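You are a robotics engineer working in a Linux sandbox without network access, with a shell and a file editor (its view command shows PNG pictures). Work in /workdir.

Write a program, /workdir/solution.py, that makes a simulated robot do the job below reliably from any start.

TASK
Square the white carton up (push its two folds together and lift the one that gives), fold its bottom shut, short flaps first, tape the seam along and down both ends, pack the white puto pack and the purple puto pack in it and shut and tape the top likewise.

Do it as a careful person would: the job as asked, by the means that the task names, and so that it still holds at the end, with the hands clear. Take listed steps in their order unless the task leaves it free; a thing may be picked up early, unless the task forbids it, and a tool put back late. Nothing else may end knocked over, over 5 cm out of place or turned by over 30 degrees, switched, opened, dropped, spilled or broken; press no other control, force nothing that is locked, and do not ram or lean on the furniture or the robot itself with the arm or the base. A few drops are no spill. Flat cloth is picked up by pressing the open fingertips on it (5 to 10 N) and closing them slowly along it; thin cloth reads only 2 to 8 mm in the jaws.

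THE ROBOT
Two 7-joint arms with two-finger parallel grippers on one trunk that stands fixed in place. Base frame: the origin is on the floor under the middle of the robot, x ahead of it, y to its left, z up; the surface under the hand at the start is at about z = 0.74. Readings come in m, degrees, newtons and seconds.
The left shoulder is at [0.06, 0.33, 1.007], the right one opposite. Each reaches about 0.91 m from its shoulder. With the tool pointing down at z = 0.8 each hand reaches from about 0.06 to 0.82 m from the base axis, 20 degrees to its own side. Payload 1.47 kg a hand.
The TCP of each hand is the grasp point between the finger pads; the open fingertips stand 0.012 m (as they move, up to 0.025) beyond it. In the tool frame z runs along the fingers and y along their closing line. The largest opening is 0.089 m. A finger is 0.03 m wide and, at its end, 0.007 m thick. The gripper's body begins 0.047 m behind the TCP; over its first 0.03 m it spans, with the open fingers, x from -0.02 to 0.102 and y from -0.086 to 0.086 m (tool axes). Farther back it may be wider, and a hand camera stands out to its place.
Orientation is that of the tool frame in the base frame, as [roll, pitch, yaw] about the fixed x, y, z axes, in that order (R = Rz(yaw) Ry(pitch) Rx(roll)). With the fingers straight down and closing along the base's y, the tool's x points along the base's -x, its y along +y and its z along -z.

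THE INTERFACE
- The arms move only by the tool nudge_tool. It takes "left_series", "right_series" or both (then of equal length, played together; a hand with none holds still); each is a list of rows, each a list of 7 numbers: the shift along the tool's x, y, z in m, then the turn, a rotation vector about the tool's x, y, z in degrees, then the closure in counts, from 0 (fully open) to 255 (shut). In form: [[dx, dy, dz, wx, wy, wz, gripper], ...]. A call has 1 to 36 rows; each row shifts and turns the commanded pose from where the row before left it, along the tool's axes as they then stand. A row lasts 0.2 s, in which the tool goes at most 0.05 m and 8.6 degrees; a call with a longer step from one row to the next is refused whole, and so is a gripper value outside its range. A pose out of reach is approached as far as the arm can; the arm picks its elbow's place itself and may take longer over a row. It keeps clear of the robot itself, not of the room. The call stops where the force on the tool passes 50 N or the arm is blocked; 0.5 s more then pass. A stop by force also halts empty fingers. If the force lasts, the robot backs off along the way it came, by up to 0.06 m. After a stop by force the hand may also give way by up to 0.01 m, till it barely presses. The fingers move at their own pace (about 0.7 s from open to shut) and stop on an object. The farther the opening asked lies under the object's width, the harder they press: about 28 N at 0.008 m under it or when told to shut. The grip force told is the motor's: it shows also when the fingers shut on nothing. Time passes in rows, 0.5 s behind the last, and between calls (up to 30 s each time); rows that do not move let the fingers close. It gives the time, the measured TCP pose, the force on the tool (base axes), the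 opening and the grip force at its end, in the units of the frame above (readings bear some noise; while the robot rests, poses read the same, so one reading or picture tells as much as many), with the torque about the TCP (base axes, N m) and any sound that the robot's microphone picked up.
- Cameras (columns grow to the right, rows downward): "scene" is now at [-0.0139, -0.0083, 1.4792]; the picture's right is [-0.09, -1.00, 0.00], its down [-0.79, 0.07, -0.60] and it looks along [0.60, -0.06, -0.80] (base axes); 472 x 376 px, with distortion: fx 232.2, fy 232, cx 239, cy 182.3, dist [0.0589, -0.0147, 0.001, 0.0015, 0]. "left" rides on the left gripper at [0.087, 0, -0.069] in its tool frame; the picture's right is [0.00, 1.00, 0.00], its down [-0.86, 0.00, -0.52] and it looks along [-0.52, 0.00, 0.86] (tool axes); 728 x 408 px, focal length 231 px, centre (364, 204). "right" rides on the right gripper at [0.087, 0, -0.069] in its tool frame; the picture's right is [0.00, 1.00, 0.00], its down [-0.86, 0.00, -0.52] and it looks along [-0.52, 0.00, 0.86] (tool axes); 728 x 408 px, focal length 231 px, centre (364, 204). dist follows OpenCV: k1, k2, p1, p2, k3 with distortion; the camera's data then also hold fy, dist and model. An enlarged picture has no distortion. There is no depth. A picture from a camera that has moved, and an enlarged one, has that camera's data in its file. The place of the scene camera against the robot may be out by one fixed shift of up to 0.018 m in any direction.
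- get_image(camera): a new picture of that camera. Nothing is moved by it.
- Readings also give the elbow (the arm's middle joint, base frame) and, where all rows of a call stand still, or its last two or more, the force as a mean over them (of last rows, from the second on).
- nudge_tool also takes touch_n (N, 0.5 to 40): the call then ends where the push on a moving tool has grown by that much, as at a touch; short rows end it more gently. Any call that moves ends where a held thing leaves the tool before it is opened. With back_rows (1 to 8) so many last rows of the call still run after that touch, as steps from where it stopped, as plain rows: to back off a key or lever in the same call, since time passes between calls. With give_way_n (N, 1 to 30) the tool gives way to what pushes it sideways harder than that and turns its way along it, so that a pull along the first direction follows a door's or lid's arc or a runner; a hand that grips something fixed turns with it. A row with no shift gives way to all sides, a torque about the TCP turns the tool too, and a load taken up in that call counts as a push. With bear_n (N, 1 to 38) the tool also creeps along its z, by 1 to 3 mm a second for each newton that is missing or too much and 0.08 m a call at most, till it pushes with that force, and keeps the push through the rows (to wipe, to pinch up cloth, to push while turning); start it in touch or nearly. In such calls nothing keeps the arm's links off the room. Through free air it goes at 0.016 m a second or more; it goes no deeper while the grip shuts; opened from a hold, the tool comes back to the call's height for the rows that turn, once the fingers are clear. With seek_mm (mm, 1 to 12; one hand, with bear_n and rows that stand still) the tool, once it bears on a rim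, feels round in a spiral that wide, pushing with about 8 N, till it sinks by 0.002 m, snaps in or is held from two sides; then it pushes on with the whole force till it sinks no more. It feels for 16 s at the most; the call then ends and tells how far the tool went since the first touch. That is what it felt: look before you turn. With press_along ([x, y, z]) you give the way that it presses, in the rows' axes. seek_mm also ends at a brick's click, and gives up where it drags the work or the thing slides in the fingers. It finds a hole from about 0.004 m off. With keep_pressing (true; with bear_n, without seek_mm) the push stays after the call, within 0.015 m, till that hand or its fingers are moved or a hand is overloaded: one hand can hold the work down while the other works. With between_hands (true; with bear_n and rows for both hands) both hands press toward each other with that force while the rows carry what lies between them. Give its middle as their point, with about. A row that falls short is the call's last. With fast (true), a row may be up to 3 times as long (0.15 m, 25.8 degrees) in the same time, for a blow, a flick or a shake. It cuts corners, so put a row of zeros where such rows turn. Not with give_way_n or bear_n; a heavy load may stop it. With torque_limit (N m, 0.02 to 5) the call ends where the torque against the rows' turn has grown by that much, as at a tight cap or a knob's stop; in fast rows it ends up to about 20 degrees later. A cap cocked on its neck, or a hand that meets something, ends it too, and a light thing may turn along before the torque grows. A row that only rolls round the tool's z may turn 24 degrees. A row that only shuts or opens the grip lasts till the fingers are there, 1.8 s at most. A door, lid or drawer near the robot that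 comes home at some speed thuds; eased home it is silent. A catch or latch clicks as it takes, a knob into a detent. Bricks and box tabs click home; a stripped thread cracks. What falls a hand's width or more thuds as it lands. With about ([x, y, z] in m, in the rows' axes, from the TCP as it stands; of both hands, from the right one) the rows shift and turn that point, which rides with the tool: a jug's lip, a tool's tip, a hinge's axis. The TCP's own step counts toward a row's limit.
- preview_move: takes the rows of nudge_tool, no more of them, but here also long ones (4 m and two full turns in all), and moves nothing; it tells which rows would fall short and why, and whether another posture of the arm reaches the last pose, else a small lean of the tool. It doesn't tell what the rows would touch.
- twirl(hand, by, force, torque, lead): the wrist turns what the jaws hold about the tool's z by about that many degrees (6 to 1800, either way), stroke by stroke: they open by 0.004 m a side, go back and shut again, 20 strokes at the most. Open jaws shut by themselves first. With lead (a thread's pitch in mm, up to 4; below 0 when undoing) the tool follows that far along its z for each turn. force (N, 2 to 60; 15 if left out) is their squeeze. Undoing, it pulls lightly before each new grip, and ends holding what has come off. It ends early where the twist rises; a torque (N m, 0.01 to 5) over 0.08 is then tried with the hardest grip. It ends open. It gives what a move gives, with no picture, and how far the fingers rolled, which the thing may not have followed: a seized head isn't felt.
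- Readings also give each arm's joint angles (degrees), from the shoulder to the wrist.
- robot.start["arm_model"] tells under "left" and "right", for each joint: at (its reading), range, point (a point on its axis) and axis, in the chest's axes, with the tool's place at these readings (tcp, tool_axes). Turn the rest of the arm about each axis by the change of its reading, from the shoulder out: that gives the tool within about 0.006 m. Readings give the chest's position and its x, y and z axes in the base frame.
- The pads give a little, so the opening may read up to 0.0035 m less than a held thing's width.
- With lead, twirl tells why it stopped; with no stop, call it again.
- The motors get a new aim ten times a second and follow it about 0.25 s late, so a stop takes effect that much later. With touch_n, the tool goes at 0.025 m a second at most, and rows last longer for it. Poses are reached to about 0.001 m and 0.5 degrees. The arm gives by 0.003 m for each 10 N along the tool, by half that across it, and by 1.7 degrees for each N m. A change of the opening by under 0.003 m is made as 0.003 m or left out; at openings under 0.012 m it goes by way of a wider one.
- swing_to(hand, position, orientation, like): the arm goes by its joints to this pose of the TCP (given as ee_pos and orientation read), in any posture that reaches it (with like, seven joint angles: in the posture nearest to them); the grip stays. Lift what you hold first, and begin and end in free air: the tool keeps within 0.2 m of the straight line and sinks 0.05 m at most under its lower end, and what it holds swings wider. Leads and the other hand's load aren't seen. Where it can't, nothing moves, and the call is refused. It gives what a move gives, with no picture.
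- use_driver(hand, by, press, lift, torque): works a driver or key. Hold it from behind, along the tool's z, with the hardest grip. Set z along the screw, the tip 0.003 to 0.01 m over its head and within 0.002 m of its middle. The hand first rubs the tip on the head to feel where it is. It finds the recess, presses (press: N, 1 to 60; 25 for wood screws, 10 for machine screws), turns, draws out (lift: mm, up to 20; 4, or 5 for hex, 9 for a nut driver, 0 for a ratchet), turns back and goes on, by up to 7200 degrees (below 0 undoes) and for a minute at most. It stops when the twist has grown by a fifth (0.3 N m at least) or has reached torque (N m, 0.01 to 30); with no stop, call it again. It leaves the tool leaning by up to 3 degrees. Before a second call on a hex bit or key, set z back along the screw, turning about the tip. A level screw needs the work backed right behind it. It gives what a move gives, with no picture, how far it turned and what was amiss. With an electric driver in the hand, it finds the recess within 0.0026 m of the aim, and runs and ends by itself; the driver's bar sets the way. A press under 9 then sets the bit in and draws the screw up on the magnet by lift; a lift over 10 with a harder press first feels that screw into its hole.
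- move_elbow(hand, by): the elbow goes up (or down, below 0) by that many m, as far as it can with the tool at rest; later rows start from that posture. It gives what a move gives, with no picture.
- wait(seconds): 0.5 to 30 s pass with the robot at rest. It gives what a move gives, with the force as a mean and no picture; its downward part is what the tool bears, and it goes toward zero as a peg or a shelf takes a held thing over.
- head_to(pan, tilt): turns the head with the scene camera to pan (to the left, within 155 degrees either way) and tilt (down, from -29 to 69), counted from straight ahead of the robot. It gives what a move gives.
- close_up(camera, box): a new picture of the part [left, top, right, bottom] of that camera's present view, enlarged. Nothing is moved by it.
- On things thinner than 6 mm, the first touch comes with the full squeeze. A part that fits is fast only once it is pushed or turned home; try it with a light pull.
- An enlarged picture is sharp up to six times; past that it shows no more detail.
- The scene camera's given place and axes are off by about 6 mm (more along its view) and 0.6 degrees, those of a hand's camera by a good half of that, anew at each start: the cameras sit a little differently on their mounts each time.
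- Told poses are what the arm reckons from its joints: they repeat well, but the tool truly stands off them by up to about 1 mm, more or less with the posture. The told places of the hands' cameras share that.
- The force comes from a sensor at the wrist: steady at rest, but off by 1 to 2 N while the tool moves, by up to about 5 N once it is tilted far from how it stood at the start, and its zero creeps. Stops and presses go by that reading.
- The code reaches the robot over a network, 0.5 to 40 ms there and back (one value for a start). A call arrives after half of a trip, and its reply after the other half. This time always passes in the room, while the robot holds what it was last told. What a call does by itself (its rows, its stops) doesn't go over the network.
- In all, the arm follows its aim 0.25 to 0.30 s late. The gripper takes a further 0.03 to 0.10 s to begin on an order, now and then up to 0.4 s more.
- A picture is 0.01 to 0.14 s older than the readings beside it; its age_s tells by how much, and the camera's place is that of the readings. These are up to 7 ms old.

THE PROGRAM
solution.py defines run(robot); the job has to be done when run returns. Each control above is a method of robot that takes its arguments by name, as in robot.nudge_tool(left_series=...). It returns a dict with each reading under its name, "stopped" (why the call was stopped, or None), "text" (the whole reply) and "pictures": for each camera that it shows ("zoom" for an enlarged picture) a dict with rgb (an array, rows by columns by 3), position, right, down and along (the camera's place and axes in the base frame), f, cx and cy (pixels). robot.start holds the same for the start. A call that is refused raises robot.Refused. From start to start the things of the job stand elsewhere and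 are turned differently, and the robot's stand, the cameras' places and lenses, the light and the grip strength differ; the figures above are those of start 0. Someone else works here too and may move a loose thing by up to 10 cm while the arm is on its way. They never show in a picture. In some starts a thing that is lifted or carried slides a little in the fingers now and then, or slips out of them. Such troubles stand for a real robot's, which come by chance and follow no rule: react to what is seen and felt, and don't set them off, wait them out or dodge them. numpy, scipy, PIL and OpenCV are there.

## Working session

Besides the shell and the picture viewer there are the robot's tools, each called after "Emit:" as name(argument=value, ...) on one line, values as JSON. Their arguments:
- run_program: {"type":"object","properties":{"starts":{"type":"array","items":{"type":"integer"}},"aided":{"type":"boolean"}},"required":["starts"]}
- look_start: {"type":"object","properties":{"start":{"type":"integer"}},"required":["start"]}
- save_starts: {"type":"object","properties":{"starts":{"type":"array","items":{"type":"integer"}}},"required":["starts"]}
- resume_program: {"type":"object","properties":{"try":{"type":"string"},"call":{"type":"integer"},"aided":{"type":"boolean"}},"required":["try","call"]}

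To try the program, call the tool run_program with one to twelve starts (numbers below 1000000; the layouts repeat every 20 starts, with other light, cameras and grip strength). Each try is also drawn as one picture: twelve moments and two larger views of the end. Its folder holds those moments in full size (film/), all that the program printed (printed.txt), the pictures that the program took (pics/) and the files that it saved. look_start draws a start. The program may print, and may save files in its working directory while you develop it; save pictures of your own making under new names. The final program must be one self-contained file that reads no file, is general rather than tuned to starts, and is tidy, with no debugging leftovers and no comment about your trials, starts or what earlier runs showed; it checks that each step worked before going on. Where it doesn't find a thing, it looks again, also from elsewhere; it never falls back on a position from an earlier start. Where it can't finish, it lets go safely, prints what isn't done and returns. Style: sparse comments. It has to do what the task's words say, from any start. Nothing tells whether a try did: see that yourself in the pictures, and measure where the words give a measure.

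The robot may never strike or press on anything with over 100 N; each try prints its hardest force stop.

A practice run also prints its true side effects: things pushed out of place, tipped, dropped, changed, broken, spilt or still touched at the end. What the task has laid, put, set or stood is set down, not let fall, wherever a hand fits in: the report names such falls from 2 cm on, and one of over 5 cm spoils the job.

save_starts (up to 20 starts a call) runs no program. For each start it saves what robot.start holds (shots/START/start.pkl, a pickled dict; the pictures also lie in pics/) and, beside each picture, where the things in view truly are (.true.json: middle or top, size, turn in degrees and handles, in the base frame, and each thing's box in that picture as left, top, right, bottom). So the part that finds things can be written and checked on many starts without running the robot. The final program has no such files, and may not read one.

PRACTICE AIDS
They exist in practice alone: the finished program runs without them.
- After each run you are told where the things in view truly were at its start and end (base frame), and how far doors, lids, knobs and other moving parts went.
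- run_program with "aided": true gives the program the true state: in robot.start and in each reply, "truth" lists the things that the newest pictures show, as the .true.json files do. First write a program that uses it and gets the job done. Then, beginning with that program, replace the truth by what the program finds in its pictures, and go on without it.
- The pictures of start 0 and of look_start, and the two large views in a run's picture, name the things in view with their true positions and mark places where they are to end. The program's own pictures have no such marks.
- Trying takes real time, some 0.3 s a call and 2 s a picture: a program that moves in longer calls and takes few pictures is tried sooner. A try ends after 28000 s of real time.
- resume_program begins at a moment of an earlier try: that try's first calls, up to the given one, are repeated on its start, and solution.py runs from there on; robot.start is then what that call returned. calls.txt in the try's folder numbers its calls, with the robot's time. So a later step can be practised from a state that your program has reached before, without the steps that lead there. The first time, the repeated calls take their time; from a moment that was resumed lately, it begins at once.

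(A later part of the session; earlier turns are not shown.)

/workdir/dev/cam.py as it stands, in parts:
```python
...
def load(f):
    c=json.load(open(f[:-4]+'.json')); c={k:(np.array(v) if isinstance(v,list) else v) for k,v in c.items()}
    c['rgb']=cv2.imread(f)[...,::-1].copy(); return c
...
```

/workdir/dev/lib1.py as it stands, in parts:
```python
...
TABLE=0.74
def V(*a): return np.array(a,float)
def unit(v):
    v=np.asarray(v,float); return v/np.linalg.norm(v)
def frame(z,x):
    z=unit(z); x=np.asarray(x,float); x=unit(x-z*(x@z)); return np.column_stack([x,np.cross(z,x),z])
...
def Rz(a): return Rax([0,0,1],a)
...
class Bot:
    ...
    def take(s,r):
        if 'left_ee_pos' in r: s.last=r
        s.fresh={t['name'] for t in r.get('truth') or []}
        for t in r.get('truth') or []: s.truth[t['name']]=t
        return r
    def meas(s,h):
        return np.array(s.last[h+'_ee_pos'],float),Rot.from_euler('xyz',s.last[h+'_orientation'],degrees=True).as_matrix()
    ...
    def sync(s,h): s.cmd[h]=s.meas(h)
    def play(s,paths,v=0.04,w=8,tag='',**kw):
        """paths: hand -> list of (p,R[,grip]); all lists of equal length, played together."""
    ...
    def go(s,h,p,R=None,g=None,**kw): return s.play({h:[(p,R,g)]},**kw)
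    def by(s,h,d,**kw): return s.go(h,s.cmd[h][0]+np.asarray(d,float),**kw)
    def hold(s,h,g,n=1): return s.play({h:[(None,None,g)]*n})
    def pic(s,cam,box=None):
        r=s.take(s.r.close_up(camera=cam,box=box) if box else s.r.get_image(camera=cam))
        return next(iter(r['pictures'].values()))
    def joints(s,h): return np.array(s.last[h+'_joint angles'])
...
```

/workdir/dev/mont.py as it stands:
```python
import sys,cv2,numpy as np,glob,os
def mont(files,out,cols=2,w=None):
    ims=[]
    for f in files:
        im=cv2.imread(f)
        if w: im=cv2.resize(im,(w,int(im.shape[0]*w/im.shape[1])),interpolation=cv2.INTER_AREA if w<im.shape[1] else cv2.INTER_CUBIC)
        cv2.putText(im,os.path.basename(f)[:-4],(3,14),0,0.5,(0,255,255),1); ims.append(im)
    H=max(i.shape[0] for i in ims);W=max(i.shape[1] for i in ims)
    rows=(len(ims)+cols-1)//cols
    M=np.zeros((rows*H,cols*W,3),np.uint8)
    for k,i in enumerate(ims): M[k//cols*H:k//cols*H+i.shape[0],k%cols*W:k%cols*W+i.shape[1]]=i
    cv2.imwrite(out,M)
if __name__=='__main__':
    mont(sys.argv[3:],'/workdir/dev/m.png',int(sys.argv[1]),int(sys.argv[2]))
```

```bash
cd /workdir; ls; cat dev/lib1.py; cat dev/exp.py
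```

```text
dev
pics
runs
shots
solution.py
start0
import numpy as np, cv2
from scipy.spatial.transform import Rotation as Rot

HANDS=('left','right')
TABLE=0.74
def V(*a): return np.array(a,float)
def unit(v):
    v=np.asarray(v,float); return v/np.linalg.norm(v)
def frame(z,x):
    z=unit(z); x=np.asarray(x,float); x=unit(x-z*(x@z)); return np.column_stack([x,np.cross(z,x),z])
def Rax(ax,a): return Rot.from_rotvec(unit(ax)*np.radians(a)).as_matrix()
def Rz(a): return Rax([0,0,1],a)
X,Y,Z=np.eye(3)
DOWN=frame(-Z,-X)
np.set_printoptions(precision=4,suppress=True,linewidth=160)

class Bot:
    def __init__(s,robot):
        s.r=robot; s.last=robot.start; s.cmd={}; s.truth={}
        s.grip={h:int(np.clip(round(255*(1-s.last[h+'_finger_gap']/0.0887)),0,255)) for h in HANDS}
        for h in HANDS:
            s.sync(h)
            if s.last[h+'_grip_force']>5: s.grip[h]=255
        s.take(robot.start)
    def take(s,r):
        if 'left_ee_pos' in r: s.last=r
        s.fresh={t['name'] for t in r.get('truth') or []}
        for t in r.get('truth') or []: s.truth[t['name']]=t
        return r
    def meas(s,h):
        return np.array(s.last[h+'_ee_pos'],float),Rot.from_euler('xyz',s.last[h+'_orientation'],degrees=True).as_matrix()
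    def force(s,h): return np.array(s.last[h+'_wrist_force'])
    def sync(s,h): s.cmd[h]=s.meas(h)
    def play(s,paths,v=0.04,w=8,tag='',**kw):
        """paths: hand -> list of (p,R[,grip]); all lists of equal length, played together."""
        n=len(next(iter(paths.values())))
        rows={h:[] for h in paths}; cur={h:s.cmd[h] for h in paths}
        for i in range(n):
            k=1;seg={}
            for h,pl in paths.items():
                p0,R0=cur[h]; wp=pl[i]
                p=p0 if wp[0] is None else np.asarray(wp[0],float); R=R0 if wp[1] is None else wp[1]
                if len(wp)>2 and wp[2] is not None: s.grip[h]=wp[2]
                rv=Rot.from_matrix(R0.T@R).as_rotvec(); seg[h]=(p0,R0,p,rv); cur[h]=(p,R)
                k=max(k,int(np.ceil(max(np.linalg.norm(p-p0)/v,np.degrees(np.linalg.norm(rv))/w)-1e-6)))
            for h,(p0,R0,p,rv) in seg.items():
                for j in range(k):
                    Rc=R0@Rot.from_rotvec(rv*j/k).as_matrix()
                    rows[h].append([*map(float,Rc.T@(p-p0)/k),*map(float,np.degrees(rv/k)),int(s.grip[h])])
        N=len(next(iter(rows.values()))); parts=-(-N//36); m=-(-N//parts)
        for i in range(0,N,m):
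            s.take(s.r.nudge_tool(**{h+'_series':r[i:i+m] for h,r in rows.items()},**kw))
            if s.last['stopped']: break
        msg=''
        for h in paths:
            p,R=s.meas(h); e=p-cur[h][0]; a=np.degrees(Rot.from_matrix(R.T@cur[h][1]).magnitude())
            s.cmd[h]=cur[h]
            if s.last['stopped'] or kw.get('bear_n') or kw.get('give_way_n') or np.linalg.norm(e)>0.012 or a>5: s.sync(h)
            msg+=f" {h[0]}{p.round(3)} F{s.force(h)}"+(f" ERR{(e*1000).round(0)} {a:.0f}" if np.linalg.norm(e)>0.002 or a>1.5 else '')
        print(f"{s.last['time']:.1f} {tag}{msg}",(s.last['stopped'] or '').replace('the force on the tool changed by as much as was asked','touch').replace('stopped in ','').split(';')[0][:80],s.last.get('sound') or '')
        return s.last
    def go(s,h,p,R=None,g=None,**kw): return s.play({h:[(p,R,g)]},**kw)
    def by(s,h,d,**kw): return s.go(h,s.cmd[h][0]+np.asarray(d,float),**kw)
    def hold(s,h,g,n=1): return s.play({h:[(None,None,g)]*n})
    def pic(s,cam,box=None):
        r=s.take(s.r.close_up(camera=cam,box=box) if box else s.r.get_image(camera=cam))
        return next(iter(r['pictures'].values()))
    def joints(s,h): return np.array(s.last[h+'_joint angles'])
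    def state(s):
        T=s.truth
        c=T.get('white carton',{}); ab=lambda n:''.join(w[0] for w in n.split()[2:4])
        print('    ',' '.join(f"{ab(n)}={t['now']:.0f}"+('' if n in s.fresh else '?') for n,t in sorted(T.items(),key=lambda a:ab(a[0])[::-1]) if 'now' in t and abs(t['now'])>1.5 and ab(n) not in ('bw','rw')),c.get('centre'),c.get('yaw'),c.get('tilt'),'' if 'white carton' in s.fresh else '?')

ROLLER=V(0.1415,-0.0505,0.030)
def run(robot):
    b=Bot(robot)
    T=b.truth['red tape gun']; G=V(*T['centre'][:2],TABLE); Rg=Rz(T['yaw'])
    gp=V(-0.06,-0.017,0.029); R=Rg@DOWN; p=G+Rg@gp
    b.play({'left':[([0.45,0.2,0.95],Rz(90)@DOWN)],'right':[(p+0.12*Z,R,90)]})
    b.go('right',p); b.hold('right',255,3); print(b.last['right_finger_gap'],b.last['right_grip_force'])
    b.by('right',0.15*Z); print(b.last['right_wrist_torque'])
    b.pic('right')
    tip=DOWN.T@(ROLLER-gp)
    def gun(pr,psi,ax=Y):
        t=np.cross(Z,ax); a=np.radians(psi); gx=-np.cos(a)*t+np.sin(a)*Z
        R=frame(ax,-gx); return (pr-R@tip,R)
    b.go('right',[0.5,-0.2,1.05],Rz(-90)@DOWN)
    P=V(0.6,-0.15,TABLE+0.024)
    b.play({'right':[gun(P+0.06*Z,290),gun(P+0.01*Z,290)]}); print(b.joints('right'))
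    b.go('left',[0.52,0.06,0.80],frame(unit([0,-0.5,-0.86]),Y),255); b.by('left',-0.05*Z,touch_n=10,v=0.005); b.by('left',-0.003*Z)
    b.by('right',-0.03*Z,touch_n=3,v=0.004); b.by('right',-0.004*Z)
    b.pic('right')
    for i in range(4): b.by('right',-0.025*X,v=0.005)
    b.pic('scene',[200,110,360,237]); print([t for t in b.last['truth'] if 'tape' in t['name']]) if 'truth' in b.last else 0
    b.pic('right')
    b.by('right',0.02*Z,v=0.005)
    b.pic('scene',[200,110,360,237]); b.pic('right')
    print(b.truth.keys(),b.truth['red tape gun'])
```

```bash
cd /workdir; cat dev/kin.py; cat dev/ik.py; cat dev/cam.py; cat dev/last.sh dev/log.sh; ls dev; ls runs 2>/dev/null
```

```text
import numpy as np,pickle
from scipy.spatial.transform import Rotation as Rot
np.set_printoptions(precision=3,suppress=True,linewidth=160)
def rot(a,t):
    x,y,z=a;K=np.array([[0,-z,y],[z,0,-x],[-y,x,0]]);return np.eye(3)+np.sin(t)*K+(1-np.cos(t))*K@K
class Arm:
    def __init__(s,m,chest=(0,0,1.007)):
        s.q0=np.radians(m['at']);s.lim=np.radians(m['range']);s.pt=np.array(m['point'])+chest
        s.ax=np.array(m['axis']);s.ax/=np.linalg.norm(s.ax,axis=1)[:,None];s.tcp=np.array(m['tcp'])+chest;s.R=np.array(m['tool_axes']).T
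    def fk(s,q):
        R=np.eye(3);t=np.zeros(3);P=[];A=[]
        for i in range(7):
            P.append(R@s.pt[i]+t);A.append(R@s.ax[i])
            r=rot(s.ax[i],q[i]-s.q0[i]);t=t+R@(s.pt[i]-r@s.pt[i]);R=R@r
        p=R@s.tcp+t;P=np.array(P);A=np.array(A)
        return p,R@s.R,P,np.vstack([np.cross(A,p-P).T,A.T])
    def track(s,q,p,R,n=30,wr=0.3,W=None):
        p0,R0,_,_=s.fk(q);rv=Rot.from_matrix(R@R0.T).as_rotvec();q=q.copy()
        for k in list(range(1,n+1))+[n]*5:
            pc,Rc,P,J=s.fk(q)
            e=np.r_[p0+(p-p0)*k/n-pc,wr*Rot.from_matrix(Rot.from_rotvec(rv*k/n).as_matrix()@R0@Rc.T).as_rotvec()]
            J=J.copy();J[3:]*=wr
            q=np.clip(q+J.T@np.linalg.solve(J@J.T+1e-4*np.eye(6),e),s.lim[:,0],s.lim[:,1])
        return q
ST=pickle.load(open('/workdir/shots/0/start.pkl','rb'))
ARM={h:Arm(ST['arm_model'][h]) for h in ('left','right')}
if __name__=='__main__':
    a=ARM['right']
    Q=np.radians([[-7.,65.6,-36.1,39.7,58.3,95.8,-120.],[19.3,42.9,-47.1,91.8,68.3,61.5,-99.3],[29.3,39.7,-51.5,101.3,71.7,49.4,-86.],[19.3,60.6,-53.5,57.6,46.4,79.3,-52.3],[19.2,57.,-48.3,61.,41.2,77.2,-98.2],[24.4,50.6,-45.3,72.5,32.8,68.1,-138.6],[19.9,70.,-52.5,34.,29.8,90.7,-81.1],[3.8,51.1,-19.5,59.3,15.9,70.7,6.4]])
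    for i in range(len(Q)-1):
        p,R,P,_=a.fk(Q[i+1]); print(p,P[3],np.degrees(a.track(Q[i],p,R)-Q[i+1]).round(0))
    a=ARM['left'];q1=np.radians([30.3,-44.1,-33.5,141.8,-23.1,78.2,-170.1]);p,R,P,_=a.fk(q1);print(p,P[3],np.degrees(a.track(a.q0,p,R)-q1).round(0))
    q1=np.radians([31.6,-6.7,-27.9,165.1,-8.9,21.2,-167.7]);p,R,P,_=a.fk(q1);print(p,P[3],np.degrees(a.track(a.q0,p,R)-q1).round(0))
    for h in ARM: print(h,ARM[h].fk(np.zeros(7))[:3])
import sys; sys.path.insert(0,'/workdir/dev')
from kin import *
from lib1 import V,unit,frame,Rax,Rz,X,Y,Z,DOWN
np.set_printoptions(precision=0,suppress=True,linewidth=170)
def err(a,q,p,R):
    pc,Rc,P,J=a.fk(q); J=J.copy(); J[3:]*=0.3
    return np.r_[p-pc,0.3*Rot.from_matrix(R@Rc.T).as_rotvec()],J,P
def solve(a,q,p,R,up=False,n=80):
    q=q.copy()
    for i in range(n):
        e,J,P=err(a,q,p,R); e*=min(1,0.1/(np.linalg.norm(e)+1e-9))
        dq=J.T@np.linalg.solve(J@J.T+2e-4*np.eye(6),e)
        if up and i<n-10:
            N=np.linalg.svd(J)[2][-1]; g=(a.fk(q+1e-4*N)[2][3][2]-P[3][2])/1e-4
            dq+=N*np.clip(3*g,-0.1,0.1)
        q=np.clip(q+dq,a.lim[:,0],a.lim[:,1])
    return q,np.linalg.norm(err(a,q,p,R)[0])
def ups(h,p,R):
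    a=ARM[h];out=[]
    for j5 in (-120,0,120):
      for j7 in (-110,0,110):
        q,e=solve(a,np.radians([0,0,0,110,j5,60,j7]),p,R,True)
        if e<2e-3 and not any(np.abs(q-o).max()<0.3 for o in out): out.append(q)
    return out
def run(h,q,poses):
    a=ARM[h];Q=[q];E=0
    for p,R in poses[1:]:
        q=a.track(q,p,R,12);Q.append(q);E=max(E,np.linalg.norm(err(a,q,p,R)[0]))
    return np.array(Q),E
def show(h,poses,tag=''):
    for q in ups(h,*poses[0]):
        Q,E=run(h,q,poses);P=np.array([ARM[h].fk(x)[2] for x in Q])
        print(tag,np.degrees(Q[0]),'->',np.degrees(Q[-1]),f'J4max {np.degrees(Q[:,3].max()):.0f} err {E:.3f} elb y {P[:,3,1].min():.2f}..{P[:,3,1].max():.2f} z {P[:,3,2].min():.2f} wristR {np.hypot(P[:,4,0]-.06,abs(P[:,4,1])-.33).min():.2f} wz {P[:,4,2].min():.2f}')
if __name__=='__main__':
    np.set_printoptions(precision=3); print(ARM['right'].fk(np.radians([103.7,-62,-89.9,121.4,19.8,44.7,-114.7]))[2]); np.set_printoptions(precision=0)
    gp=V(-0.05,-0.017,0.029); tipg=V(0.1415,-0.0505,0.03)-gp
    for sg in (1,-1):
      Rt=frame(-Z,sg*X)
      show('right',[(V(0.48,-0.44,0.9),Rz(10)@Rt),(V(0.48,-0.44,0.77),Rz(10)@Rt)],f'grasp {sg}')
    Rt=frame(-Z,X)
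    for Wx,Wy,al in ((.38,0,90),(.38,.1,90),(.38,.1,70),(.58,0,90),(.58,-.1,60),(.58,-.1,0),(.38,-.05,-30),(.38,.1,110)):
      for H in (0.175,0.1):
        ax=Rz(al)@X;t=np.cross(Z,ax)
        def gun(s,z,psi):
            a=np.radians(psi);gx=-np.cos(a)*t+np.sin(a)*Z;R=frame(ax,gx);return V(Wx,Wy,.74+H+z)+s*t-R@Rt.T@tipg,R
        show('right',[gun(-.125,-.05,265),gun(-.125,.012,270),gun(0,.012,290),gun(.125,.012,325),gun(.125,-.05,325)],f'{Wx} {Wy} {al} {H}')
import json,numpy as np,cv2
np.set_printoptions(precision=4,suppress=True,linewidth=160)
def load(f):
    c=json.load(open(f[:-4]+'.json')); c={k:(np.array(v) if isinstance(v,list) else v) for k,v in c.items()}
    c['rgb']=cv2.imread(f)[...,::-1].copy(); return c
def ray(c,u,v):
    x,y=(u-c['cx'])/c['f'],(v-c['cy'])/c.get('fy',c['f'])
    if 'dist' in c:
        x,y=cv2.undistortPoints(np.array([[[x,y]]],float),np.eye(3),c['dist'])[0,0]
    d=c['along']+x*c['right']+y*c['down']; return d/np.linalg.norm(d)
def onz(c,u,v,z):
    d=ray(c,u,v); return c['position']+d*(z-c['position'][2])/d[2]
def tri(obs):
    A=np.zeros((3,3));b=np.zeros(3)
    for c,u,v in obs:
        d=ray(c,u,v);P=np.eye(3)-np.outer(d,d);A+=P;b+=P@c['position']
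    return np.linalg.solve(A,b)
def proj(c,P):
    P=np.asarray(P,float)-c['position']; x=P@c['right']/(P@c['along']); y=P@c['down']/(P@c['along'])
    if 'dist' in c:
        k1,k2,p1,p2,k3=c['dist']; r2=x*x+y*y; k=1+k1*r2+k2*r2*r2
        x,y=x*k+2*p1*x*y+p2*(r2+2*x*x),y*k+p1*(r2+2*y*y)+2*p2*x*y
    return np.stack([c['cx']+c['f']*x,c['cy']+c.get('fy',c['f'])*y],-1)
#!/bin/bash
# last.sh cols width n [pattern]: montage of the last n pictures of the newest run
d=$(ls -d /workdir/runs/* | tail -1)
python3 /workdir/dev/mont.py $1 $2 $(ls $d/pics/*${4}*.png | grep -v '/000_' | tail -n $3)
#!/bin/bash
cat $(ls -d /workdir/runs/* | tail -1)/printed.txt | cut -c1-${1:-170}
cam.py
exp.py
g.py
g2.py
ik.py
kin.py
last.sh
lib0.py
lib1.py
log.sh
m.png
m1.png
mont.py
o0.742.png
o0.785.png
tab.py
top.py
002_start1
003_start0
004_start0
005_start0
006_start6
007_start6
008_start6
009_start6
010_start6
011_start6
012_start6
013_start6
014_start6
015_start6
```

View /workdir/start0/pics/000_scene.png

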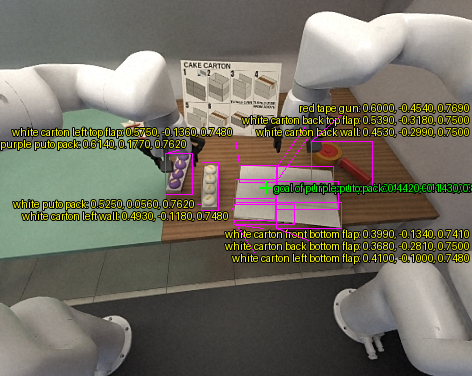

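```bash
cd /workdir; ls runs/*/ | head -80; ls pics; cat shots/6/pics/*scene*.true.json | python3 -c "
import json,sys
for t in json.load(sys.stdin): print(t)
" | cut -c1-420
```

```text
runs/002_start1/:
pics

runs/003_start0/:
calls.txt
film
film.png
pics
printed.txt
solution.py

runs/004_start0/:
calls.txt
film
film.png
pics
printed.txt
solution.py

runs/005_start0/:
calls.txt
film
film.png
pics
printed.txt
solution.py

runs/006_start6/:
calls.txt
film
film.png
pics
printed.txt
solution.py

runs/007_start6/:
calls.txt
film
film.png
pics
printed.txt
solution.py

runs/008_start6/:
calls.txt
film
film.png
pics
printed.txt
solution.py

runs/009_start6/:
calls.txt
film
film.png
pics
printed.txt
solution.py

runs/010_start6/:
calls.txt
film
film.png
pics
printed.txt
solution.py

runs/011_start6/:
calls.txt
film
film.png
pics
printed.txt
solution.py

runs/012_start6/:
calls.txt
film
film.png
pics
time_s
things
```

```bash
cd /workdir; cat shots/6/pics/*scene*.true.json | python3 -c "
import json,sys
for t in json.load(sys.stdin)['things']: print(t)
" | cut -c1-520; ls runs/003_start0/pics runs/004_start0/pics
```

```text
{'name': 'white carton', 'centre': [0.516, -0.015, 0.741], 'size': [0.22, 0.1, 0.003], 'yaw': -90.0, 'tilt': 0, 'foot_top_z': [0.74, 0.743]}
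{'name': 'white puto pack', 'centre': [0.546, 0.17, 0.762], 'size': [0.196, 0.056, 0.045], 'yaw': -2.0, 'tilt': 0, 'foot_top_z': [0.74, 0.785], 'box': [208, 170, 229, 208]}
{'name': 'white carton inside', 'top': [0.471, -0.015, 0.818], 'size': [0.208, 0.138], 'yaw': -90.0}
{'name': 'purple puto pack', 'centre': [0.616, 0.321, 0.762], 'size': [0.196, 0.056, 0.045], 'yaw': -161.0, 'tilt': 0, 'foot_top_z': [0.74, 0.785], 'box': [186, 159, 200, 193]}
{'name': 'white carton back bottom flap', 'centre': [0.428, -0.165, 0.75], 'handles': [[0.398, -0.2, 0.75]], 'moves': 'turns', 'axis': [0.0, -1.0, 0.0], 'pivot': [0.466, -0.165, 0.75], 'now': 0.0, 'shut_open': [90.0, 0.0], 'box': [265, 209, 318, 231]}
{'name': 'white carton back wall', 'centre': [0.516, -0.165, 0.75], 'moves': 'turns', 'axis': [-1.0, 0.0, 0.0], 'pivot': [0.516, -0.275, 0.748], 'now': 178.0, 'shut_open': [90.0, 0.0], 'box': [264, 192, 316, 215]}
{'name': 'white carton front bottom flap', 'centre': [0.428, -0.015, 0.741], 'handles': [[0.398, 0.021, 0.741]], 'moves': 'turns', 'axis': [0.0, 1.0, 0.0], 'pivot': [0.466, -0.015, 0.741], 'now': 0.0, 'shut_open': [90.0, 0.0], 'box': [230, 210, 280, 228]}
{'name': 'white carton back top flap', 'centre': [0.604, -0.165, 0.75], 'handles': [[0.634, -0.165, 0.75]], 'moves': 'turns', 'axis': [0.0, 1.0, 0.0], 'pivot': [0.566, -0.165, 0.75], 'now': 0.0, 'shut_open': [90.0, 0.0], 'box': [267, 180, 313, 197]}
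{'name': 'white carton left bottom flap', 'centre': [0.431, 0.02, 0.748], 'handles': [[0.402, -0.004, 0.748]], 'moves': 'turns', 'axis': [0.0, -1.0, 0.03], 'pivot': [0.469, 0.02, 0.748], 'now': 0.0, 'shut_open': [90.0, 0.0], 'box': [230, 205, 264, 224]}
{'name': 'white carton left wall', 'centre': [0.516, 0.02, 0.748], 'moves': 'turns', 'axis': [-1.0, 0.0, 0.0], 'pivot': [0.516, -0.055, 0.749], 'now': 2.0, 'shut_open': [90.0, 0.0], 'box': [232, 189, 266, 208]}
{'name': 'white carton front top flap', 'centre': [0.604, -0.015, 0.741], 'handles': [[0.634, -0.015, 0.741]], 'moves': 'turns', 'axis': [0.0, -1.0, 0.0], 'pivot': [0.566, -0.015, 0.741], 'now': 0.0, 'shut_open': [90.0, 0.0]}
{'name': 'white carton left top flap', 'centre': [0.601, 0.02, 0.748], 'handles': [[0.63, 0.02, 0.748]], 'moves': 'turns', 'axis': [0.0, 1.0, -0.03], 'pivot': [0.562, 0.02, 0.748], 'now': 0.0, 'shut_open': [90.0, 0.0], 'box': [236, 178, 266, 192]}
{'name': 'red tape gun', 'centre': [0.54, -0.416, 0.769], 'size': [0.307, 0.125, 0.058], 'yaw': 10.0, 'tilt': 0, 'foot_top_z': [0.74, 0.798], 'handles': [[0.451, -0.449, 0.769]], 'box': [329, 173, 374, 237]}
runs/003_start0/pics:
000_left.json
000_left.png
000_right.json
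000_right.png
000_scene.json
000_scene.png
004_zoom.json
004_zoom.png
005_zoom.json
005_zoom.png
007_right.json
007_right.png
008_zoom.json
008_zoom.png
010_right.json
010_right.png
011_zoom.json
011_zoom.png

runs/004_start0/pics:
000_left.json
000_left.png
000_right.json
000_right.png
000_scene.json
000_scene.png
004_zoom.json
004_zoom.png
006_zoom.json
006_zoom.png
008_zoom.json
008_zoom.png
011_zoom.json
011_zoom.png
013_zoom.json
013_zoom.png
015_zoom.json
015_zoom.png
018_zoom.json
018_zoom.png
020_zoom.json
020_zoom.png
025_zoom.json
025_zoom.png
028_zoom.json
028_zoom.png
030_zoom.json
030_zoom.png
032_zoom.json
032_zoom.png
```

View /workdir/runs/003_start0/pics/004_zoom.png

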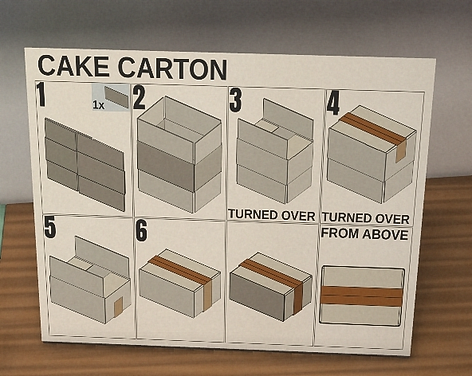

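```bash
cd /workdir; cat >> dev/lib1.py <<'EOF'

def _rot(a,t):
    x,y,z=a;K=np.array([[0,-z,y],[z,0,-x],[-y,x,0]]);return np.eye(3)+np.sin(t)*K+(1-np.cos(t))*K@K
class Arm:
    def __init__(s,m,chest=(0,0,1.007)):
        s.q0=np.radians(m['at']);s.lim=np.radians(m['range']);s.pt=np.array(m['point'])+chest
        s.ax=np.array(m['axis']);s.ax/=np.linalg.norm(s.ax,axis=1)[:,None];s.tcp=np.array(m['tcp'])+chest;s.R=np.array(m['tool_axes']).T
    def fk(s,q):
        R=np.eye(3);t=np.zeros(3);P=[];A=[]
        for i in range(7):
            P.append(R@s.pt[i]+t);A.append(R@s.ax[i])
            r=_rot(s.ax[i],q[i]-s.q0[i]);t=t+R@(s.pt[i]-r@s.pt[i]);R=R@r
        p=R@s.tcp+t;P=np.array(P);A=np.array(A)
        return p,R@s.R,P,np.vstack([np.cross(A,p-P).T,A.T])
    def err(a,q,p,R):
        pc,Rc,P,J=a.fk(q); J[3:]*=0.3
        return np.r_[p-pc,0.3*Rot.from_matrix(R@Rc.T).as_rotvec()],J,P
    def solve(a,q,p,R,up=True,n=60):
        q=np.radians(q)
        for i in range(n):
            e,J,P=a.err(q,p,R); e*=min(1,0.1/(np.linalg.norm(e)+1e-9))
            dq=J.T@np.linalg.solve(J@J.T+2e-4*np.eye(6),e)
            if up and i<n-10:
                N=np.linalg.svd(J)[2][-1]; g=(a.fk(q+1e-4*N)[2][3][2]-P[3][2])/1e-4
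                dq+=N*np.clip(3*g,-0.1,0.1)
            q=np.clip(q+dq,a.lim[:,0],a.lim[:,1])
        return np.degrees(q),np.linalg.norm(a.err(q,p,R)[0])
import pickle
_AM=pickle.load(open('/workdir/shots/0/start.pkl','rb'))['arm_model'] if False else None
def swing(s,h,p,R,like,up=True):
    am=s.r.start.get('arm_model')
    if am:
        like,e=Arm(am[h]).solve(like,np.asarray(p,float),R,up)
    s.take(s.r.swing_to(hand=h,position=[*map(float,p)],orientation=[*map(float,Rot.from_matrix(R).as_euler('xyz',degrees=True))],like=[*map(float,like)]))
    s.sync(h); s.cmd[h]=(np.asarray(p,float),R) if np.linalg.norm(s.cmd[h][0]-p)<0.003 else s.cmd[h]
    print(f"{s.last['time']:.1f} swing {h} {s.meas(h)[0]} like {np.round(like)} got {s.joints(h).round()} elb {s.last[h+'_elbow']}",s.last['stopped'] or '')
Bot.swing=swing
FAR=frame(-Z,X)
EOF
sed -i '/^import pickle$/d;/^_AM=/d' dev/lib1.py
cat > dev/exp.py <<'EOF'

ROLLER=V(0.1415,-0.0505,0.030)
def run(robot):
    b=Bot(robot)
    T=b.truth['red tape gun']; G=V(*T['centre'][:2],TABLE); Rg=Rz(T['yaw'])
    gp=V(-0.05,-0.017,0.029); R=Rg@FAR; p=G+Rg@gp
    b.swing('left',[0.40,0.3,0.98],FAR,[0,0,0,120,0,60,0])
    b.swing('right',p+0.15*Z,R,[-16,-2,1,131,0,51,-25])
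    b.go('right',p+0.1*Z,R,90)
    b.go('right',p); b.hold('right',255,3); print(b.last['right_finger_gap'],b.last['right_grip_force'])
    b.by('right',0.2*Z); print(b.last['right_wrist_torque'])
    b.pic('right')
    tip=FAR.T@(ROLLER-gp)
    def gun(pr,psi,ax=Y):
        t=np.cross(Z,ax); a=np.radians(psi); gx=-np.cos(a)*t+np.sin(a)*Z
        R=frame(ax,gx); return (pr-R@tip,R)
    P=V(0.6,-0.05,TABLE+0.024)
    b.swing('right',*gun(P+0.1*Z,290),[8,60,0,49,93,83,75])
    b.play({'right':[gun(P+0.01*Z,290)]}); print(b.joints('right'))
    b.go('left',[0.52,0.07,0.82],frame(unit([0,-0.5,-0.86]),X),255); b.by('left',-0.07*Z,touch_n=10,v=0.005); b.by('left',-0.003*Z)
    b.by('right',-0.03*Z,touch_n=3,v=0.004); b.by('right',-0.004*Z)
    b.pic('right'); b.pic('left')
    for i in range(4): b.by('right',-0.025*X,v=0.005)
    b.pic('scene',[200,110,360,237]); print([t for t in b.last['truth'] if 'tape' in t['name']]) if 'truth' in b.last else 0
    b.pic('right'); b.pic('left')
    b.by('right',0.02*Z,v=0.005)
    b.pic('scene',[200,110,360,237]); b.pic('right'); b.pic('left')
    print(b.truth.keys(),b.truth['red tape gun'])
EOF
cat dev/lib1.py dev/exp.py > solution.py
```

```text
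(no output)
```

Emit:
run_program(starts=[6], aided=true)

```text
start 6: the program ran to its end; ended at 34 s after 27 calls; force stops 0; side effects: cake carton left is still touched; tape gun is still touched; picture: runs/016_start6/film.png
truly, at the start (base frame, m): white carton middle [0.516, -0.015, 0.741], turned -90.0 degrees; white puto pack middle [0.546, 0.17, 0.762], turned -2.0 degrees; white carton inside top [0.471, -0.015, 0.818], turned -90.0 degrees; purple puto pack middle [0.616, 0.321, 0.762], turned -161.0 degrees; white carton back bottom flap middle [0.428, -0.165, 0.75], turned to 0.0 degrees (shut 90.0, open 0.0); white carton back wall middle [0.516, -0.165, 0.75], turned to 178.0 degrees (shut 90.0, open 0.0); white carton front bottom flap middle [0.428, -0.015, 0.741], turned to 0.0 degrees (shut 90.0, open 0.0); white carton back top flap middle [0.604, -0.165, 0.75], turned to 0.0 degrees (shut 90.0, open 0.0); white carton left bottom flap middle [0.431, 0.02, 0.748], turned to 0.0 degrees (shut 90.0, open 0.0); white carton left wall middle [0.516, 0.02, 0.748], turned to 2.0 degrees (shut 90.0, open 0.0); white carton front top flap middle [0.604, -0.015, 0.741], turned to 0.0 degrees (shut 90.0, open 0.0); white carton left top flap middle [0.601, 0.02, 0.748], turned to 0.0 degrees (shut 90.0, open 0.0); red tape gun middle [0.54, -0.416, 0.769], turned 10.0 degrees
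truly, at the end (base frame, m): white carton middle [0.514, -0.009, 0.741], turned -90.0 degrees; white puto pack middle [0.546, 0.17, 0.762], turned -2.0 degrees; white carton inside top [0.469, -0.009, 0.818], turned -90.0 degrees; purple puto pack middle [0.616, 0.321, 0.762], turned -161.0 degrees; white carton left wall middle [0.514, 0.026, 0.747], turned to 2.0 degrees (shut 90.0, open 0.0); red tape gun middle [0.503, -0.029, 0.905], turned 56.0 degrees; white carton left top flap middle [0.598, 0.026, 0.747], turned to 0.1 degrees (shut 90.0, open 0.0); white carton left bottom flap middle [0.429, 0.026, 0.747], turned to 0.0 degrees (shut 90.0, open 0.0); white carton front top flap middle [0.602, -0.009, 0.742], turned to 0.1 degrees (shut 90.0, open 0.0); white carton front bottom flap middle [0.426, -0.009, 0.742], turned to 0.0 degrees (shut 90.0, open 0.0); white carton back wall middle [0.514, -0.159, 0.75], turned to 178.0 degrees (shut 90.0, open 0.0); white carton back bottom flap middle [0.426, -0.159, 0.75], turned to 0.0 degrees (shut 90.0, open 0.0); white carton back top flap middle [0.602, -0.159, 0.75], turned to 0.0 degrees (shut 90.0, open 0.0); carton leaflet middle [0.885, -0.09, 0.873], turned -90.0 degrees
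truly, parts that move: white carton back bottom flap turns from 90 (shut) to 0 (open) degrees: 0 at the start, 0 to 0 on the way, 0 at the end; white carton back wall turns from 90 (shut) to 0 (open) degrees: 178 at the start, 178 to 178 on the way, 178 at the end; white carton front bottom flap turns from 90 (shut) to 0 (open) degrees: 0 at the start, 0 to 0 on the way, 0 at the end; white carton back top flap turns from 90 (shut) to 0 (open) degrees: 0 at the start, 0 to 0 on the way, 0 at the end; white carton left bottom flap turns from 90 (shut) to 0 (open) degrees: 0 at the start, 0 to 0 on the way, 0 at the end; white carton left wall turns from 90 (shut) to 0 (open) degrees: 2 at the start, 2 to 2 on the way, 2 at the end; white carton front top flap turns from 90 (shut) to 0 (open) degrees: 0 at the start, 0 to 0.1 on the way, 0.1 at the end; white carton left top flap turns from 90 (shut) to 0 (open) degrees: 0 at the start, 0 to 0.3 on the way, 0.1 at the end
4.0 swing left [0.3999 0.3003 0.9799] like [  5. -26.   0. 139.   0.  66.   5.] got [  4. -26.   1. 140.   0.  66.   5.] elb [-0.0199, 0.334, 1.2941] 
7.0 swing right [ 0.4934 -0.4424  0.9185] like [-16.  -1.   1. 126.   0.  55. -24.] got [ -8.  -1.  -7. 126.  -0.  55. -24.] elb [0.107, -0.343, 1.3009] 
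8.0  r[ 0.494 -0.442  0.869] F[-0.2  0.3  0.4]  
9.1  r[ 0.493 -0.441  0.768] F[0.1 0.4 0.1]  
10.7  r[ 0.494 -0.441  0.769] F[0.3 0.3 0.3]  
0.022 26.2
12.4  r[ 0.493 -0.442  0.968] F[-0.1  0.2 -3.8]  
[-0.16, 0.28, 0.01]
15.4 swing right [ 0.5662 -0.0486  1.0545] like [  5.  18.  -0. 113.  93.  87.  29.] got [  3.  18.   1. 113.  93.  86.  29.] elb [0.2, -0.3211, 1.2702] 
16.5  r[ 0.566 -0.049  0.966] F[-0.8 -0.2 -5.4]  
[  2.7  28.    1.8 112.9  92.8  86.7  18.9]
18.7  l[0.52  0.07  0.821] F[ 0.1  0.  -0.4]  
21.7  l[0.521 0.07  0.771] F[ 1.3 -0.4  1.3] ERR[ 1.  0. 21.] 0 row 13 (left hand): touch 
22.4  l[0.521 0.07  0.77 ] F[0.2 0.9 6.6] ERR[ 0. -0.  2.] 0  
24.8  r[ 0.566 -0.049  0.94 ] F[-0.7  0.  -3.6] ERR[-0.  0.  5.] 0 row 8 (right hand): touch 
25.6  r[ 0.566 -0.049  0.938] F[-0.9 -0.7  1.3] ERR[0. 0. 2.] 1  
27.1  r[ 0.54  -0.048  0.938] F[0.2 0.  1.5]  
28.7  r[ 0.517 -0.05   0.937] F[3.1 0.9 0.3] ERR[ 1. -1.  1.] 2  
30.2  r[ 0.497 -0.051  0.936] F[10.3  2.5 -2.9] ERR[ 6. -2.  0.] 3  
31.8  r[ 0.47  -0.052  0.936] F[ 6.9  0.5 -3.5] ERR[ 5. -3.  0.] 3  
[{'name': 'red tape gun', 'centre': [0.518, -0.03, 0.896], 'size': [0.307, 0.125, 0.058], 'yaw': 46.0, 'tilt': 115, 'foot_top_z': [0.74, 1.053], 'handles': [[0.458, -0.076, 0.953]]}]
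34.0  r[ 0.466 -0.049  0.956] F[-0.7 -0.4 -5.5]  
dict_keys(['white carton', 'white puto pack', 'white carton inside', 'purple puto pack', 'white carton back bottom flap', 'white carton back wall', 'white carton front bottom flap', 'white carton back top flap', 'white carton left bottom flap', 'white carton left wall', 'white carton front top flap', 'white carton left top flap', 'red tape gun', 'carton leaflet']) {'name': 'red tape gun', 'centre': [0.503, -0.029, 0.905], 'size': [0.307, 0.125, 0.058], 'yaw': 56.0, 'tilt': 115, 'foot_top_z': [0.743, 1.068], 'handles': [[0.458, -0.071, 0.978]]}
```

```bash
cd /workdir; ls runs/016_start6/pics | grep png; dev/last.sh 3 520 9
```

```text
000_left.png
000_right.png
000_scene.png
009_right.png
019_right.png
020_left.png
026_zoom.png
027_right.png
028_left.png
030_zoom.png
031_right.png
032_left.png
```

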